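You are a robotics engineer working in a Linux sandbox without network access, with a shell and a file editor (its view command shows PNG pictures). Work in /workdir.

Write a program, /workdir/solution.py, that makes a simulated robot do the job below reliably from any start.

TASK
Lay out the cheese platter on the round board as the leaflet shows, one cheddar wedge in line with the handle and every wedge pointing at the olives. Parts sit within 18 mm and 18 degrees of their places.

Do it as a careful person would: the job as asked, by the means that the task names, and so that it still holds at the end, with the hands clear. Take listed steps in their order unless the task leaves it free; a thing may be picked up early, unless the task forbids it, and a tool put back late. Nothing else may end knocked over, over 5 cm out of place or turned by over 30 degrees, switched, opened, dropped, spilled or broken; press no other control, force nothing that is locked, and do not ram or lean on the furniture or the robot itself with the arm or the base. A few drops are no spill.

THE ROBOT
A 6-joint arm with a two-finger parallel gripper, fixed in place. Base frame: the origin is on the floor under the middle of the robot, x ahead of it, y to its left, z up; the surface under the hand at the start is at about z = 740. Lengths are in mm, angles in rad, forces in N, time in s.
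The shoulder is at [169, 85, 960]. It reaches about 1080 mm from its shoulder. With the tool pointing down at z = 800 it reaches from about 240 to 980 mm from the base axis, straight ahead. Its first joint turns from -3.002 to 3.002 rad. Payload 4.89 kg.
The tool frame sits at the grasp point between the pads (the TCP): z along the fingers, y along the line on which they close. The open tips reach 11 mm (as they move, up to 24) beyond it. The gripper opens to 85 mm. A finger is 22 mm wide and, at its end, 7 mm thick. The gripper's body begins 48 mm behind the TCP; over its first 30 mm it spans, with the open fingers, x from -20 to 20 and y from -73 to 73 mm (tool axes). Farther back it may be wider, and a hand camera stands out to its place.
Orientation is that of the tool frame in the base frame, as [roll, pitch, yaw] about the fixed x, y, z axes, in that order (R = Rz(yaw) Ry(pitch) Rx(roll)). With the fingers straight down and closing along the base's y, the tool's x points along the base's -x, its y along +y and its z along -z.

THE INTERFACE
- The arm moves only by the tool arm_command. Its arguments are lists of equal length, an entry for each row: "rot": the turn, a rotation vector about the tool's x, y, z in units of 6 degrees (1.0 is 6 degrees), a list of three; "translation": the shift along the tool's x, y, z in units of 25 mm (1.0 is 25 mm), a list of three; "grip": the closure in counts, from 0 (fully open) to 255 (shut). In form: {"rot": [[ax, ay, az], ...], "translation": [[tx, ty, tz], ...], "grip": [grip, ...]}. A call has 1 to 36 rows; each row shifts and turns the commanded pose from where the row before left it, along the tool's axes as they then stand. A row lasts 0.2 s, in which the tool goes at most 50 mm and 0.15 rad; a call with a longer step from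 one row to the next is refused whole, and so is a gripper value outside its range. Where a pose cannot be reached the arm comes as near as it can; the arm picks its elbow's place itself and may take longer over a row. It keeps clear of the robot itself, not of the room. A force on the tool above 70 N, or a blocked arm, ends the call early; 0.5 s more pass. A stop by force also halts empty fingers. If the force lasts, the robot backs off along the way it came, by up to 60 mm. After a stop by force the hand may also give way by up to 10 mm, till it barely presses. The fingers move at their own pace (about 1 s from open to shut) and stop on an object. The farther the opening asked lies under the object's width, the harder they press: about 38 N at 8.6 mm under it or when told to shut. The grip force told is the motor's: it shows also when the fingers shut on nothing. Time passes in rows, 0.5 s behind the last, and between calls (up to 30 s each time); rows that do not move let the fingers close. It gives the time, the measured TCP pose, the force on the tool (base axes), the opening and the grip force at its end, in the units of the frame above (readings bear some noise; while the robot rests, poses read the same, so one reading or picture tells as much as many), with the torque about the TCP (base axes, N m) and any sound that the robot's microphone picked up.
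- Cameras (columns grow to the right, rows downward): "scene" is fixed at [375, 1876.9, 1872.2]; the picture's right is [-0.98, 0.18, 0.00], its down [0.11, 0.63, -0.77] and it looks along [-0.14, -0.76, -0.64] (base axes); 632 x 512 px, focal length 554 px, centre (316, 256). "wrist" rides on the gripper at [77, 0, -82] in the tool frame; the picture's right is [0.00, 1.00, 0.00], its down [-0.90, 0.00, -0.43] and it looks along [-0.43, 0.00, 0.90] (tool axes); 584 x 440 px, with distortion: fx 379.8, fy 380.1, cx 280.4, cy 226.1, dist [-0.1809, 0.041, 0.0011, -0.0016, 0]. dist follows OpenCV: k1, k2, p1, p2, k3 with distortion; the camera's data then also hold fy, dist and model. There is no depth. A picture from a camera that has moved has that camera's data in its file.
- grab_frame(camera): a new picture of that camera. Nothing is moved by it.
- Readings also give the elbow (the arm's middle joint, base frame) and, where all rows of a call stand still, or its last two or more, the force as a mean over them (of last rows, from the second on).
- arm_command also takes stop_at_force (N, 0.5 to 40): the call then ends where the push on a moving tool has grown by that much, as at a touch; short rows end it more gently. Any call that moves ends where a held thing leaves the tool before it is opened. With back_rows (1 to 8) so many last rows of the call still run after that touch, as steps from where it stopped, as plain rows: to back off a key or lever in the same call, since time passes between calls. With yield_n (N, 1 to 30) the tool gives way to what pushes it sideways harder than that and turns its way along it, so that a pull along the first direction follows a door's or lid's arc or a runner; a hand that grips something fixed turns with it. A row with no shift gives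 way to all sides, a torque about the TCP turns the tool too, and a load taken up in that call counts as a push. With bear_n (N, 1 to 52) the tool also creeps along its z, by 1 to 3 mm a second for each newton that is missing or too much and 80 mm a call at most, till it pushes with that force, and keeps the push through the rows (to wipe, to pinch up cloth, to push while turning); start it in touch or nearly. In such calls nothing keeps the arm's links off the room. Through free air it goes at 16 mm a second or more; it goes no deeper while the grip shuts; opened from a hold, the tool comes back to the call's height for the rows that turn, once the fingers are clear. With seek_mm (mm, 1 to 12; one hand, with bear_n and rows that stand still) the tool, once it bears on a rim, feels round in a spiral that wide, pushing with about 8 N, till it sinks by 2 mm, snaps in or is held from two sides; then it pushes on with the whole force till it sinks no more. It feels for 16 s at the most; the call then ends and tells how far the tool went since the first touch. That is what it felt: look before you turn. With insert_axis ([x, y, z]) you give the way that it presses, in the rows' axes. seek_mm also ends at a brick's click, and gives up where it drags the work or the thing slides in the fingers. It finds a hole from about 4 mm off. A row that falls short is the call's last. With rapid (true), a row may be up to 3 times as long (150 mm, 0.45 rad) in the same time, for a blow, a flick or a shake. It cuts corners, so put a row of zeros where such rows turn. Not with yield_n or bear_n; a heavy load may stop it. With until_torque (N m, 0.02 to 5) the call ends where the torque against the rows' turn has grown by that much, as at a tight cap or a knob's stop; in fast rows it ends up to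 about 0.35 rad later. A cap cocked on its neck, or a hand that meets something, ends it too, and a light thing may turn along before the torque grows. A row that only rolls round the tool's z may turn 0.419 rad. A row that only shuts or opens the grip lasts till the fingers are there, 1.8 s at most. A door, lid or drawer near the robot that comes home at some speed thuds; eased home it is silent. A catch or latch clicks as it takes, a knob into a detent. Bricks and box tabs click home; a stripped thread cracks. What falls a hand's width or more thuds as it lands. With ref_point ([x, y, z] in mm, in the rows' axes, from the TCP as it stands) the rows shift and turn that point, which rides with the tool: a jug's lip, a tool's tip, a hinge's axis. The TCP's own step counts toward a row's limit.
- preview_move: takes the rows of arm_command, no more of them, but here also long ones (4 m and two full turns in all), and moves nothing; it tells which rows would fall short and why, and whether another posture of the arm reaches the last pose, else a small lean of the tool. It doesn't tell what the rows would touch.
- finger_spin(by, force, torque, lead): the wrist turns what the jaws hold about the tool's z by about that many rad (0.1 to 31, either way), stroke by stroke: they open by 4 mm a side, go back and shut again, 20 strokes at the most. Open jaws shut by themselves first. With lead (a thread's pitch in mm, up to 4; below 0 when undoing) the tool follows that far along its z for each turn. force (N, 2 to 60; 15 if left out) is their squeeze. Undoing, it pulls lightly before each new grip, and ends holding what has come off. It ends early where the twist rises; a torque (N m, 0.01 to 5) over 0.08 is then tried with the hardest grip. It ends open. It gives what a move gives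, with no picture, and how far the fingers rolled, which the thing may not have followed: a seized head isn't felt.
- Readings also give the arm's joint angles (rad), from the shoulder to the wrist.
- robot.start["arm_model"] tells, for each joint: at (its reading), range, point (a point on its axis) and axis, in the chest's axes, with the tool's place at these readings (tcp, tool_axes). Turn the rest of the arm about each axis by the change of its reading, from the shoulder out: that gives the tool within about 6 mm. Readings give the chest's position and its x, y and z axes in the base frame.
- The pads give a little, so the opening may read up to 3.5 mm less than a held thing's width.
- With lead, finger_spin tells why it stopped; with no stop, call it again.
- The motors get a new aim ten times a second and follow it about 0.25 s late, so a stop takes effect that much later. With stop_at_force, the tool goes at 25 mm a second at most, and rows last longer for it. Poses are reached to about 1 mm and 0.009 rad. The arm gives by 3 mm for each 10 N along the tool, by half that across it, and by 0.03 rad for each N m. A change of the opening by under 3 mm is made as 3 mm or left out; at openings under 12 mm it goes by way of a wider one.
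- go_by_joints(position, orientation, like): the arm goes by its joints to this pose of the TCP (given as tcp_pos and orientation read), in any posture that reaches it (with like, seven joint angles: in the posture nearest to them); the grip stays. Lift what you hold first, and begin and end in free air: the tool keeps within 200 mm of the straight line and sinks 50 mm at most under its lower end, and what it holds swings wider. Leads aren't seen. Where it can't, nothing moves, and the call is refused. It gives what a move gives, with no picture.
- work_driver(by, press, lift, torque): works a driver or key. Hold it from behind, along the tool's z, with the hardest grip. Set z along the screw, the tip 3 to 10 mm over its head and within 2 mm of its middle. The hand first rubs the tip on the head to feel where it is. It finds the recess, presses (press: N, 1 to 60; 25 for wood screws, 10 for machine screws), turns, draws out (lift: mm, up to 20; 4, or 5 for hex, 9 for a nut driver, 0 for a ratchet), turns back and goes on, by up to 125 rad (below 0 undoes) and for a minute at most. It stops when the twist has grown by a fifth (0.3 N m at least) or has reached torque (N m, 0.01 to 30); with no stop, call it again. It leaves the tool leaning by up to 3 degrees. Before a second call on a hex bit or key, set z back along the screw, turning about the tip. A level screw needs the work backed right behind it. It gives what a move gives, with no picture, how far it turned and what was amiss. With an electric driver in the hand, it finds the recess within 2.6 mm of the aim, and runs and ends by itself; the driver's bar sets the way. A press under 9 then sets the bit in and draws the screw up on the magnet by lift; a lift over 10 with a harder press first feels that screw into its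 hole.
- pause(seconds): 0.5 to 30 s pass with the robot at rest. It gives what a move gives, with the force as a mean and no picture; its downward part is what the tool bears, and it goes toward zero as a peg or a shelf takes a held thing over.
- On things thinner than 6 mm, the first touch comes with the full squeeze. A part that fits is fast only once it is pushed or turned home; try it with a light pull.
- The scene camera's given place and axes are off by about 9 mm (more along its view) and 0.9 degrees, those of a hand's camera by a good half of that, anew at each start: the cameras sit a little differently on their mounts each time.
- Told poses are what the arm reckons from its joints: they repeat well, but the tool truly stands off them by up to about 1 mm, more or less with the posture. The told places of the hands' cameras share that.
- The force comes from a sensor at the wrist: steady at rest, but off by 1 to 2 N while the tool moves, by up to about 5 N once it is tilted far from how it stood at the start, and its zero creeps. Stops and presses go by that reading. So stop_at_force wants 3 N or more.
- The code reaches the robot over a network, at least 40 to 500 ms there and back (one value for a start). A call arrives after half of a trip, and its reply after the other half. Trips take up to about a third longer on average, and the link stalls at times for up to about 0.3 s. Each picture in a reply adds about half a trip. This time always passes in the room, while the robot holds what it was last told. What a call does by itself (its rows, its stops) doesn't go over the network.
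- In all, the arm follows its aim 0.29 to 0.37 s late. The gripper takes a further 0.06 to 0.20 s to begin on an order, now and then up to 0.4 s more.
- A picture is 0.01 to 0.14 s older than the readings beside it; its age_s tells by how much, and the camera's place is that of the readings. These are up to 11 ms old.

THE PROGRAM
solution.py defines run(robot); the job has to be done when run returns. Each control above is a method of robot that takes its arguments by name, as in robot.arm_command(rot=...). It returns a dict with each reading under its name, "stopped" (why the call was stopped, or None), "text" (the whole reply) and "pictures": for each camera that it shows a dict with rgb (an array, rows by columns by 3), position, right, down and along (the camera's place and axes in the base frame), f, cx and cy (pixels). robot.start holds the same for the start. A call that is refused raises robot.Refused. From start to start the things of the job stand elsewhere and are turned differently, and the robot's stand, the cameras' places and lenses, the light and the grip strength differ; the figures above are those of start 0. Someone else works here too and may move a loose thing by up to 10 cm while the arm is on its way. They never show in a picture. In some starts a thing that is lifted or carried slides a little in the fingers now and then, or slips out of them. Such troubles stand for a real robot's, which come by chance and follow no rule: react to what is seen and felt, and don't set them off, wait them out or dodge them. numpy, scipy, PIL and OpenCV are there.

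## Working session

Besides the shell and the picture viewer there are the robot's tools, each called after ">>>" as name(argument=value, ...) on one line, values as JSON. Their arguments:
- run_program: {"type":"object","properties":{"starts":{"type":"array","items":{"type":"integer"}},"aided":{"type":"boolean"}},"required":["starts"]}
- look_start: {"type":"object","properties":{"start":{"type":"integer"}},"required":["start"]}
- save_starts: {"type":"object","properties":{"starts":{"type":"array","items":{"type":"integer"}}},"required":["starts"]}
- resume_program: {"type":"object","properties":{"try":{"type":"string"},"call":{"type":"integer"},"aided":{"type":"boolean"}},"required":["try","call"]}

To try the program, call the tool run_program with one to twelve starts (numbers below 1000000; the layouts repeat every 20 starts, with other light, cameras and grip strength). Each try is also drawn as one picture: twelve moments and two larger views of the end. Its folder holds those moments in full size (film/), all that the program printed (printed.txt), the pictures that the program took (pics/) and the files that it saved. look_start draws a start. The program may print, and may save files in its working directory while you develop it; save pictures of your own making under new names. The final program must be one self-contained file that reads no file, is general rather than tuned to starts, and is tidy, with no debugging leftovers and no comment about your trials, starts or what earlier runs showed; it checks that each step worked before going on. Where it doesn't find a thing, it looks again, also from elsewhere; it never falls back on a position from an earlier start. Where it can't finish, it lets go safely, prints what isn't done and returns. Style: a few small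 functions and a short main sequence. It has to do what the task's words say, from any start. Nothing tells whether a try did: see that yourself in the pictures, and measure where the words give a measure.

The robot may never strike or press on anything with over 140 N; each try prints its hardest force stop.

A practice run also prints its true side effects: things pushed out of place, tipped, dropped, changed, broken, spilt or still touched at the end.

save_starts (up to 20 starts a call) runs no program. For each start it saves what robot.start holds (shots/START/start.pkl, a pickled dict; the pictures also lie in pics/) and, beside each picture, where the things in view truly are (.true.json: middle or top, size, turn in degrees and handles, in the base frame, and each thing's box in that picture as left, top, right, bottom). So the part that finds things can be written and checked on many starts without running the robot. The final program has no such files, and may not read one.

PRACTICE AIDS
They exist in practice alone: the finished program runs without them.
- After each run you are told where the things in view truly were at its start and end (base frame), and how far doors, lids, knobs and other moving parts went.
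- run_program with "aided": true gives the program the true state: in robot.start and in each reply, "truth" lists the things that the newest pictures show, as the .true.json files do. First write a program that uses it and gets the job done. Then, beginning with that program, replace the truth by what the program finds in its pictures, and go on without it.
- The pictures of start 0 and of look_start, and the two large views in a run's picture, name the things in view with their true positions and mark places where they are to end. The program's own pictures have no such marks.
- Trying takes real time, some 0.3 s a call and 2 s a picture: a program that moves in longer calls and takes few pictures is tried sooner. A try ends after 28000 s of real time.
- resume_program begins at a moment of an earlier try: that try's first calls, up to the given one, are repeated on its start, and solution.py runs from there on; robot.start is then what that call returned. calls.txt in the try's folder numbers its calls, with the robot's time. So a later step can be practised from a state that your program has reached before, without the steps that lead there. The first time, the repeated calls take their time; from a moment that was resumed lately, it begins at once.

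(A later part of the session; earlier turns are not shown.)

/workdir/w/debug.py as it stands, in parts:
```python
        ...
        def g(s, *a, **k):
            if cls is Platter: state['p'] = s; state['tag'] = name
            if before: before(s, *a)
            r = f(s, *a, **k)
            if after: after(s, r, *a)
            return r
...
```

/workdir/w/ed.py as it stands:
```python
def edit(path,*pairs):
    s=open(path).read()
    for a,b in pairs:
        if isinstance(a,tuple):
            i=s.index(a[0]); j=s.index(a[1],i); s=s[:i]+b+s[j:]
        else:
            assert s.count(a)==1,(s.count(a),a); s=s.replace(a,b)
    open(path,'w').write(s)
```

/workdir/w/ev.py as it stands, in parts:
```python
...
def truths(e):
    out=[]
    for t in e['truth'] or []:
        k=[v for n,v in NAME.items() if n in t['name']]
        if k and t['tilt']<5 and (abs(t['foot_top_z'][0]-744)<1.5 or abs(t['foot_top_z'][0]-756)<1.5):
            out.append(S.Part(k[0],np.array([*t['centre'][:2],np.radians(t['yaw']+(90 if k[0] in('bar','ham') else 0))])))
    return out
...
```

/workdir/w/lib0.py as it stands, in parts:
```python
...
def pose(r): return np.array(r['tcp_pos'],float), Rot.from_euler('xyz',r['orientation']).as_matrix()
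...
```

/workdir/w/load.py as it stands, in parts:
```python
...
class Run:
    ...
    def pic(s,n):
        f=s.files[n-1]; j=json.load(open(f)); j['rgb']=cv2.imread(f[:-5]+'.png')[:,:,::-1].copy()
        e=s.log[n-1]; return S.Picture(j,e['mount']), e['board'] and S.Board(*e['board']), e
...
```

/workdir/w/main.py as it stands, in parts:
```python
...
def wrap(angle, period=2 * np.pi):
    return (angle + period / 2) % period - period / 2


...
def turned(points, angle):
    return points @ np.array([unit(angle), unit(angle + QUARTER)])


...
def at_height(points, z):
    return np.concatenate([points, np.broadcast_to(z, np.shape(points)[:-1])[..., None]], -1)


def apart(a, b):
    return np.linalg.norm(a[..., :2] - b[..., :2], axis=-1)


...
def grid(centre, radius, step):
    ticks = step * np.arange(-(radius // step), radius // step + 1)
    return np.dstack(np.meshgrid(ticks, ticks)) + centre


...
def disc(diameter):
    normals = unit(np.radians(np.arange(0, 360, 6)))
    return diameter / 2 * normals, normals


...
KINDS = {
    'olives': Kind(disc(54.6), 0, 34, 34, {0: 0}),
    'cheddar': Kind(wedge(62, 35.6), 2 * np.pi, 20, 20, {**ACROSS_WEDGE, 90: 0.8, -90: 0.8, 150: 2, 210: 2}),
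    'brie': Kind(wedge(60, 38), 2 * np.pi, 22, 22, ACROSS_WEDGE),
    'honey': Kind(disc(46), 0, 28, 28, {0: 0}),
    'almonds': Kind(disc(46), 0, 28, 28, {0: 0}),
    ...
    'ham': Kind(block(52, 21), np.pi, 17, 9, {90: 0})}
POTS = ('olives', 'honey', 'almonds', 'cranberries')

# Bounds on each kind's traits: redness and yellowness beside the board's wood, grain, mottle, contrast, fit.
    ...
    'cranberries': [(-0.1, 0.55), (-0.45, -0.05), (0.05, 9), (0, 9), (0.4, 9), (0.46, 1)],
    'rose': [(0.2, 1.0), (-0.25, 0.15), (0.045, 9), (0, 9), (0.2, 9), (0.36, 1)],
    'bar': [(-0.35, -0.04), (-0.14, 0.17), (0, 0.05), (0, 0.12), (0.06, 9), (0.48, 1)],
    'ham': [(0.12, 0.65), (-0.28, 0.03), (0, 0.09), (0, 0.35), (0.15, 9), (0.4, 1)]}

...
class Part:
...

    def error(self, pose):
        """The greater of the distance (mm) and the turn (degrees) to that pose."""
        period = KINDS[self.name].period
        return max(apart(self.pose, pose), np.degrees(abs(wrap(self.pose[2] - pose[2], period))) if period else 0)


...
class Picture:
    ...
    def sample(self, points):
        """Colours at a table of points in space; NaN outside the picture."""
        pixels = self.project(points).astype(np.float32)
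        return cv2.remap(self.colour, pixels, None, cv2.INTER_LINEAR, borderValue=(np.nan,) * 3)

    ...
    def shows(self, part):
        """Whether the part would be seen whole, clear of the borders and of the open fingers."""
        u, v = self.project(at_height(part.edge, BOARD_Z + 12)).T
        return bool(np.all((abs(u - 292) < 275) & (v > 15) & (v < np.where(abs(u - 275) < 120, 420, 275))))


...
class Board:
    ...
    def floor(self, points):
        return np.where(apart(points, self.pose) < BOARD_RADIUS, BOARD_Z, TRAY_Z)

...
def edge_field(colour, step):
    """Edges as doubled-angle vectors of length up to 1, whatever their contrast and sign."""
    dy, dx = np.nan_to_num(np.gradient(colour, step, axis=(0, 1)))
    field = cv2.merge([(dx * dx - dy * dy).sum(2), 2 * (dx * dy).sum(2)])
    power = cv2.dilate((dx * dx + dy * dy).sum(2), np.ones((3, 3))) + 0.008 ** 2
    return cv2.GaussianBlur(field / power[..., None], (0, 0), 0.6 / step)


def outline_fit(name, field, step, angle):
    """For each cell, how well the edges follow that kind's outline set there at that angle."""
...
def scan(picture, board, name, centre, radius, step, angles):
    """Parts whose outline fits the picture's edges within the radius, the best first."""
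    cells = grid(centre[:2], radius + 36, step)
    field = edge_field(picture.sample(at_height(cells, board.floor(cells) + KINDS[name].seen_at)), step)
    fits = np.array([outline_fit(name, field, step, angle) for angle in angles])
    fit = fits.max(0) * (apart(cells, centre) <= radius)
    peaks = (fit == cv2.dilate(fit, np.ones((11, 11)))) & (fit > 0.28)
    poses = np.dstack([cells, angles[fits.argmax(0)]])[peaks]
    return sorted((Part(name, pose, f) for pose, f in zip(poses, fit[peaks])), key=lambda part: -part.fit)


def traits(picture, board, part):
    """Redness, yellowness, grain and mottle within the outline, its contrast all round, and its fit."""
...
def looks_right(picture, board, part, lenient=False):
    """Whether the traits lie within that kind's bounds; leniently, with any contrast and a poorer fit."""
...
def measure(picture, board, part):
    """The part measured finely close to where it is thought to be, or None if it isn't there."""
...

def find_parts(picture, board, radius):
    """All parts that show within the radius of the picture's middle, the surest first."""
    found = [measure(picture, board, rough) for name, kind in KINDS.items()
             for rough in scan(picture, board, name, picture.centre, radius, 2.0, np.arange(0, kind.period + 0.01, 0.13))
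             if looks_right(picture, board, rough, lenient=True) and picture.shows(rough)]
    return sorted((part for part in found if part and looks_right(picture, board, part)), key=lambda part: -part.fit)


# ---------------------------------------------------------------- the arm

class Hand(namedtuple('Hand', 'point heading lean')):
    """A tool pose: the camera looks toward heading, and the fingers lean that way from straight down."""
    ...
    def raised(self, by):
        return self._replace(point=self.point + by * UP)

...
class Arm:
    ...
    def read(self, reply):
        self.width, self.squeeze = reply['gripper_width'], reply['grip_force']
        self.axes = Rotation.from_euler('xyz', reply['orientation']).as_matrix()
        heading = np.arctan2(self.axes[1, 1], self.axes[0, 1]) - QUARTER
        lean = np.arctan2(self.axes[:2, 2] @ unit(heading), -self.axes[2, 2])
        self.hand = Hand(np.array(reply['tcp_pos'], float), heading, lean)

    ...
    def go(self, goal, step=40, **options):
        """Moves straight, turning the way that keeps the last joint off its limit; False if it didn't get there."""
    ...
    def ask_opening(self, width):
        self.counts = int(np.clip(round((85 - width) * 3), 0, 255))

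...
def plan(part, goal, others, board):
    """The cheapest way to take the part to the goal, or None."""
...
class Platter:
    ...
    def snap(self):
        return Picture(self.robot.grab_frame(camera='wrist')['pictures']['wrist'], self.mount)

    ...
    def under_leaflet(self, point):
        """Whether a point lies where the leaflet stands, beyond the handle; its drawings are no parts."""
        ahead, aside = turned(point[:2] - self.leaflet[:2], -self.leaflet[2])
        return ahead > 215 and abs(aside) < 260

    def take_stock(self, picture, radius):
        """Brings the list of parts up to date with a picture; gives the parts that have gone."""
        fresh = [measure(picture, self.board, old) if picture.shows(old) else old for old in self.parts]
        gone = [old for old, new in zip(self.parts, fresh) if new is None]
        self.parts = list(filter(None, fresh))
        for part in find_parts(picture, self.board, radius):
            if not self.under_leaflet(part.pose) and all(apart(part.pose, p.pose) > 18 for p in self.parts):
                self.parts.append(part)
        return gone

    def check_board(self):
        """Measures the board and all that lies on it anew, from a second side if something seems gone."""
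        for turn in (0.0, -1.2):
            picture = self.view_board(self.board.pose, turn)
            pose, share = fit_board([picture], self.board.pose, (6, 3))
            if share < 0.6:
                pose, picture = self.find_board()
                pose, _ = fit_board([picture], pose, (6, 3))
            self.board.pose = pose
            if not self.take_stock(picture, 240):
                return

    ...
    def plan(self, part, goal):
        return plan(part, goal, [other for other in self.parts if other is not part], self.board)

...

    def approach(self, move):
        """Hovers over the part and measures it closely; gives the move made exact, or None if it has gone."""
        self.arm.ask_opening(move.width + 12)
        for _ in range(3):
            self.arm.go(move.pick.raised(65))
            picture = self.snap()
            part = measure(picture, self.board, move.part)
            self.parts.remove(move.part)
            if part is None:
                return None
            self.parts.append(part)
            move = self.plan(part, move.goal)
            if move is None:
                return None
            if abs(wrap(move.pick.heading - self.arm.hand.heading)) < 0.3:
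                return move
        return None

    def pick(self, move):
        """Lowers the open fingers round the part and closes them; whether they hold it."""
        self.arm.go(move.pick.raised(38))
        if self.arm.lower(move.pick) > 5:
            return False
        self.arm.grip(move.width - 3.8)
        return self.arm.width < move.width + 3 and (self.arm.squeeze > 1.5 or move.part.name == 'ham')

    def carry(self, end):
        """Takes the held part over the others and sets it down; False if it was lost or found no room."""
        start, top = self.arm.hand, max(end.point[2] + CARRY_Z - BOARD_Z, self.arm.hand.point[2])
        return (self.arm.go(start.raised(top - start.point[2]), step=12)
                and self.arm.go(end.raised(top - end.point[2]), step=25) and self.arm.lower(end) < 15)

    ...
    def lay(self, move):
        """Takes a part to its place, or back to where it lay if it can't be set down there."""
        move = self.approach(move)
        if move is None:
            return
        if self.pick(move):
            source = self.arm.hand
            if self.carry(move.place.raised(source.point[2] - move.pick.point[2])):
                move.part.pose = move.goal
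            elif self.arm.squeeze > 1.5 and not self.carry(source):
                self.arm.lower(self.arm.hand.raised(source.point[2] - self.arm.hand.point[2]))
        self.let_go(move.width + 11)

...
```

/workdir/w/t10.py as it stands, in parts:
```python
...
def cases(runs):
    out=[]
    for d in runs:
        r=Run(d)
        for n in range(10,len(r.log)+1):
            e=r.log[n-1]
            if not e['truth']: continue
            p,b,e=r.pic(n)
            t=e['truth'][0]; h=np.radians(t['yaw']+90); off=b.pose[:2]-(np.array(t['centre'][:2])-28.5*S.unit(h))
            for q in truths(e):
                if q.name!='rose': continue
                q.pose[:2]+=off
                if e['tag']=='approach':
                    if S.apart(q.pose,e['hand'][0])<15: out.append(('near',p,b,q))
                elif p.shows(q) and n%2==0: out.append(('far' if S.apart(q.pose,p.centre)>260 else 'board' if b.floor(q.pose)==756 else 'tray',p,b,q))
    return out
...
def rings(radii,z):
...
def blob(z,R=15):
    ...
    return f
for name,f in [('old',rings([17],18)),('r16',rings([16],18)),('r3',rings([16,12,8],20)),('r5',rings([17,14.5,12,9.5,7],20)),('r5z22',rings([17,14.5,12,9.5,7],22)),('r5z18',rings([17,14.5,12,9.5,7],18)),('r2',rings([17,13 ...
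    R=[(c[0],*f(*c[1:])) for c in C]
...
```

```bash
cd /workdir; export OMP_NUM_THREADS=1 OPENBLAS_NUM_THREADS=1; python3 - <<'E'
s=open('w/t10.py').read()
s=s.replace(" and n%2==0","")
i=s.index("for name,f in [")
j=s.index("\n",i)
s=s[:i]+'''def maskedge(z,lo,hi,bl=0,R=17):
    def f(p,b,q):
        step=.75; cells=S.grid(q.pose[:2],50,step)
        c=p.sample(S.at_height(cells,b.floor(q.pose)+z))
        m=((c[...,1:]-b.wood)@[1,-1]).clip(lo,hi)
        if bl: m=cv2.GaussianBlur(m,(0,0),bl/step)
        field=S.edge_field(m[...,None],step)
        S.KINDS['rose']=S.KINDS['rose']._replace(outline=S.disc(2*R))
        fit=S.outline_fit('rose',field,step,0.)*(S.apart(cells,q.pose)<22)
        return cells.reshape(-1,2)[fit.argmax()]-q.pose[:2],fit.max()
    return f
for name,f in [('old',rings([17],18)),('blob18',blob(18)),('blob20',blob(20)),('m18',maskedge(18,.15,.4)),('m18 R18',maskedge(18,.15,.4,0,18)),('m20',maskedge(20,.15,.4)),('m18b',maskedge(18,.15,.4,1)),('m18 .2 .5',maskedge(18,.2,.5)),('m18 .1 .3',maskedge(18,.1,.3)),('m18 raw',maskedge(18,-9,9)),('m18 rawb',maskedge(18,-9,9,1.5))]:'''+s[j:]
open('w/t10.py','w').write(s)
E
python3 w/t10.py
```

```text
224
old near 12 err [0.9 1.3 1.7] fit [0.45 0.47] | tray 16 err [0.8 3.1 9.4] fit [0.43 0.46] | board 96 err [1.5 9.2 9.4] fit [0.33 0.4 ] | far 100 err [ 1.1  1.7 18.9] fit [0.35 0.51]
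blob18 near 12 err [0.9 1.6 1.7] fit [0.91 0.94] | tray 16 err [1.1 2.5 2.7] fit [0.86 0.89] | board 96 err [0.8 1.7 2.1] fit [0.78 0.9 ] | far 100 err [0.8 1.7 3.8] fit [0.72 0.88]
blob20 near 12 err [0.8 1.7 1.7] fit [0.92 0.95] | tray 16 err [1.1 1.8 2.1] fit [0.86 0.89] | board 96 err [0.8 2.1 2.4] fit [0.79 0.9 ] | far 100 err [1.7 2.4 2.7] fit [0.73 0.89]
m18 near 12 err [1.1 1.7 1.7] fit [0.27 0.3 ] | tray 16 err [0.8 1.2 1.7] fit [0.25 0.3 ] | board 96 err [0.8 1.7 2.4] fit [0.31 0.37] | far 100 err [0.8 1.7 2.7] fit [0.27 0.33]
m18 R18 near 12 err [1.3 1.7 1.7] fit [0.21 0.23] | tray 16 err [1.6 2.8 3.1] fit [0.15 0.19] | board 96 err [0.8 1.2 2.1] fit [0.25 0.31] | far 100 err [1.1 2.4 2.7] fit [0.21 0.29]
m20 near 12 err [0.9 2.  2.4] fit [0.27 0.3 ] | tray 16 err [0.8 1.1 1.1] fit [0.24 0.3 ] | board 96 err [0.8 1.7 2.4] fit [0.32 0.37] | far 100 err [1.5 1.7 2.4] fit [0.27 0.33]
m18b near 12 err [0.9 1.7 1.7] fit [0.51 0.55] | tray 16 err [0.8 1.2 1.7] fit [0.43 0.51] | board 96 err [0.8 1.7 2.4] fit [0.47 0.55] | far 100 err [0.8 1.7 2.7] fit [0.41 0.54]
m18 .2 .5 near 12 err [0.9 1.3 1.7] fit [0.25 0.28] | tray 16 err [0.8 1.1 1.1] fit [0.19 0.25] | board 96 err [0.8 1.7 2.1] fit [0.3  0.35] | far 100 err [0.8 1.7 2.1] fit [0.26 0.35]
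m18 .1 .3 near 12 err [1.1 1.7 1.7] fit [0.27 0.3 ] | tray 16 err [0.8 1.2 1.7] fit [0.29 0.33] | board 96 err [1.1 2.4 2.4] fit [0.26 0.33] | far 100 err [1.1 2.2 3.8] fit [0.27 0.31]
m18 raw near 12 err [0.8 1.3 1.7] fit [0.47 0.52] | tray 16 err [0.8 0.8 1.1] fit [0.51 0.55] | board 96 err [0.8 1.7 2.1] fit [0.44 0.52] | far 100 err [1.1 1.7 3.4] fit [0.38 0.56]
m18 rawb near 12 err [1.1 1.7 1.7] fit [0.68 0.71] | tray 16 err [0.8 1.1 1.1] fit [0.68 0.73] | board 96 err [0.8 1.7 2.1] fit [0.63 0.7 ] | far 100 err [0.8 1.7 3.1] fit [0.51 0.73]
```

```bash
cd /workdir; export OMP_NUM_THREADS=1 OPENBLAS_NUM_THREADS=1; python3 - <<'E'
import sys; sys.path.insert(0,'w')
from ed import edit
edit('w/main.py',
("""    field = edge_field(picture.sample(at_height(cells, board.floor(cells) + KINDS[name].seen_at)), step)
""","""    colour = picture.sample(at_height(cells, board.floor(cells) + KINDS[name].seen_at))
    if name in MEATS:               # petals and marbling make edges all over, but the redness is even
        colour = cv2.GaussianBlur(colour @ np.float32([0, 1, -1]), (0, 0), 1.5 / step)[..., None]
    field = edge_field(colour, step)
"""),
("POTS = ('olives', 'honey', 'almonds', 'cranberries')\n","POTS, MEATS = ('olives', 'honey', 'almonds', 'cranberries'), ('rose', 'ham')\n"),
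)
E
python3 w/ev.py 1 20 21 22 24 23 28 | grep -E "rose|ham"; X="S.MEATS=('rose',)" python3 w/ev.py 1 20 21 22 24 23 28 | grep -E "ham"
```

```text
rose    surv n220 ok1.00 str1.00 fit [0.51 0.66 0.72] err [0.8 3.1] 0.0 0.39..0.66 -0.16..-0.00 0.08..0.54 0.15..0.46 0.37..1.03 0.51..0.79
rose    appr n 12 ok1.00 str1.00 fit [0.68 0.69 0.71] err [1.1 1.7] 0.0 0.55..0.67 -0.13..-0.06 0.45..0.73 0.29..0.34 0.86..0.99 0.68..0.73
ham     surv n 36 ok1.00 str1.00 fit [0.59 0.59 0.61] err [1.7 4. ] 3.0 0.30..0.48 -0.17..-0.13 0.01..0.04 0.07..0.16 0.32..0.80 0.59..0.63
ham     appr n 12 ok1.00 str1.00 fit [0.59 0.6  0.62] err [1.6 2.1] 2.0 0.33..0.42 -0.17..-0.14 0.03..0.04 0.17..0.25 0.65..0.77 0.59..0.64
ham     surv n 36 ok1.00 str1.00 fit [0.49 0.5  0.54] err [1.9 3.8] 2.0 0.30..0.48 -0.17..-0.13 0.01..0.04 0.07..0.16 0.31..0.80 0.49..0.62
ham     appr n 12 ok1.00 str1.00 fit [0.5  0.5  0.52] err [1.3 2.1] 2.0 0.33..0.43 -0.17..-0.14 0.03..0.04 0.17..0.24 0.65..0.78 0.50..0.54
```

```bash
cd /workdir; export OMP_NUM_THREADS=1 OPENBLAS_NUM_THREADS=1; python3 - <<'E'
import sys; sys.path.insert(0,'w')
from ed import edit
edit('w/main.py',
("(0.045, 9), (0, 9), (0.2, 9), (0.36, 1)]","(0.045, 9), (0, 9), (0.2, 9), (0.56, 1)]"),
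("(0, 0.35), (0.15, 9), (0.4, 1)]","(0, 0.35), (0.15, 9), (0.5, 1)]"),
)
E
cat > w/t11.py <<'E'
"""false finds and misses of find_parts in logged overview pictures"""
from ev import *
def job(a):
    d,n=a; r=RUNS[d]; p,b,e=r.pic(n)
    R=240 if e['tag']=='check_board' else 260
    known=truths(e)+[S.Part(nm,ps) for k in (n-1,min(n,len(r.log)-1)) for nm,ps in r.log[k]['parts']]
    F=S.find_parts(p,b,R); out=[]
    for f in F:
        a,s=S.turned(f.pose[:2]-b.pose[:2],-b.pose[2])
        if a>215 and abs(s)<260: continue
        if not any(k.name==f.name and k.error(f.pose)<9 for k in known):
            near=min(known,key=lambda k:S.apart(k.pose,f.pose))
            out.append(f'{d} #{n} FALSE {f.name} {f.pose.round()} tr {S.traits(p,b,f).round(2)} near {near.name} {S.apart(near.pose,f.pose):.0f} fits {[round(g.fit,2) for g in F if S.apart(g.pose,near.pose)<6 and g.name==near.name]}')
    for t in truths(e):
        if p.shows(t) and S.apart(t.pose,p.centre)<R-10 and not any(f.name==t.name and f.error(t.pose)<9 for f in F):
            turns=np.radians(np.arange(-9,10,1.5)) if S.KINDS[t.name].period else np.zeros(1)
            c=S.scan(p,b,t.name,t.pose,7,.75,t.pose[2]+turns)[:1]
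            out.append(f'{d} #{n} MISS {t.name} {t.pose.round()} tr {S.traits(p,b,c[0] if c else t).round(2)}')
    return out
if __name__=='__main__':
    every=int(sys.argv[1]); RUNS={d:Run(d) for d in sys.argv[2:]}
    J=[(d,n) for d,r in RUNS.items() for n in range(1,len(r.log)+1) if r.log[n-1]['tag']=='survey' or r.log[n-1]['tag']=='check_board' and n%every==0]
    O=sum(Pool(2).map(job,J,2),[]); print(len(J),'pictures',len(O)); print('\n'.join(O[:30]))
E
time python3 w/t11.py 3 20 21 22 24 23 28
```

```text
62 pictures 9
21 #45 FALSE rose [ 588. -204.    0.] tr [ 0.35 -0.25  0.15  0.12  0.47  0.7 ] near cranberries 2 fits [np.float32(0.67)]
22 #36 FALSE rose [ 590. -274.    0.] tr [ 0.3  -0.25  0.15  0.1   0.46  0.69] near cranberries 1 fits [np.float32(0.65)]
22 #42 FALSE rose [ 591. -274.    0.] tr [ 0.35 -0.24  0.16  0.13  0.47  0.71] near cranberries 1 fits [np.float32(0.65)]
22 #48 FALSE rose [ 591. -274.    0.] tr [ 0.34 -0.25  0.17  0.13  0.48  0.73] near cranberries 2 fits [np.float32(0.66)]
23 #9 FALSE rose [ 492. -505.    0.] tr [ 0.39 -0.25  0.18  0.11  0.62  0.72] near cranberries 2 fits [np.float32(0.63)]
23 #33 FALSE rose [ 666. -273.    0.] tr [ 0.37 -0.24  0.12  0.11  0.5   0.78] near cranberries 1 fits [np.float32(0.6)]
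23 #39 FALSE rose [ 666. -273.    0.] tr [ 0.36 -0.24  0.12  0.12  0.52  0.79] near cranberries 1 fits [np.float32(0.6)]
23 #45 FALSE rose [ 666. -273.    0.] tr [ 0.36 -0.24  0.1   0.11  0.51  0.79] near cranberries 2 fits [np.float32(0.61)]
23 #51 FALSE rose [ 666. -273.    0.] tr [ 0.38 -0.24  0.12  0.13  0.52  0.78] near cranberries 2 fits [np.float32(0.6)]
real	1m37.252s
user	3m5.925s
sys	0m2.644s
```

```bash
cd /workdir; python3 - <<'E'
import sys; sys.path.insert(0,'w')
from ed import edit
edit('w/main.py',
("""    def error(self, pose):""","""    def overlaps(self, other):
        area, _ = cv2.intersectConvexConvex(*(cv2.convexHull(np.float32(part.edge)) for part in (self, other)))
        return area > 120

    def error(self, pose):"""),
("'rose': [(0.2, 1.0), (-0.25, 0.15)","'rose': [(0.25, 1.0), (-0.23, 0.15)"),
(("def find_parts(","\n\n# ---------------------------------------------------------------- the arm"),
'''def find_parts(picture, board, radius):
    """All parts that show within the radius of the picture's middle, the surest first."""
    found = []
    for name, kind in KINDS.items():
        for rough in scan(picture, board, name, picture.centre, radius, 2.0, np.arange(0, kind.period + 0.01, 0.13)):
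            if picture.shows(rough) and looks_right(picture, board, rough, lenient=True):
                found.append(measure(picture, board, rough))
    found = [part for part in found if part and looks_right(picture, board, part)]
    return sorted(found, key=lambda part: (part.name not in POTS, -part.fit))
'''),
(("        fresh = [measure(","        return gone"),
'''        in_view = [old for old in self.parts if picture.shows(old) and apart(old.pose, picture.centre) < radius]
        fresh = [measure(picture, self.board, old) for old in in_view]
        self.parts = [old for old in self.parts if old not in in_view] + list(filter(None, fresh))
        for part in find_parts(picture, self.board, radius):
            if not self.under_leaflet(part.pose) and not any(map(part.overlaps, self.parts)):
                self.parts.append(part)
'''),
("        return gone\n","        return None not in fresh\n"),
("with a picture; gives the parts that have gone.","with a picture; whether all that should show were still there."),
("            if not self.take_stock(picture, 240):","            if self.take_stock(picture, 240):"),
(("    def approach(self, move):","    def pick("),
'''    def approach(self, move):
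        """Hovers over the part and measures it closely; gives the move made exact, or None if it has gone."""
        self.arm.ask_opening(move.width + 12)
        for _ in range(4):
            self.arm.go(move.pick.raised(65))
            old, part = move.part, measure(self.snap(), self.board, move.part)
            self.parts.remove(old)
            if part is None:
                return None
            self.parts.append(part)
            move = self.plan(part, move.goal)
            if move is None or part.error(old.pose) < 3.5 and abs(wrap(move.pick.heading - self.arm.hand.heading)) < 0.3:
                return move
        return None

'''),
("""            source = self.arm.hand
            if self.carry(move.place.raised(source.point[2] - move.pick.point[2])):
                move.part.pose = move.goal
            elif self.arm.squeeze > 1.5 and not self.carry(source):
""","""            source = self.arm.hand
            self.parts.remove(move.part)
            if self.carry(move.place.raised(source.point[2] - move.pick.point[2])):
                self.parts.append(Part(move.part.name, move.goal))
            elif self.arm.squeeze > 1.5 and not self.carry(source):
"""),
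)
E
cat w/main.py w/debug.py > solution.py
```

```text
(no output)
```

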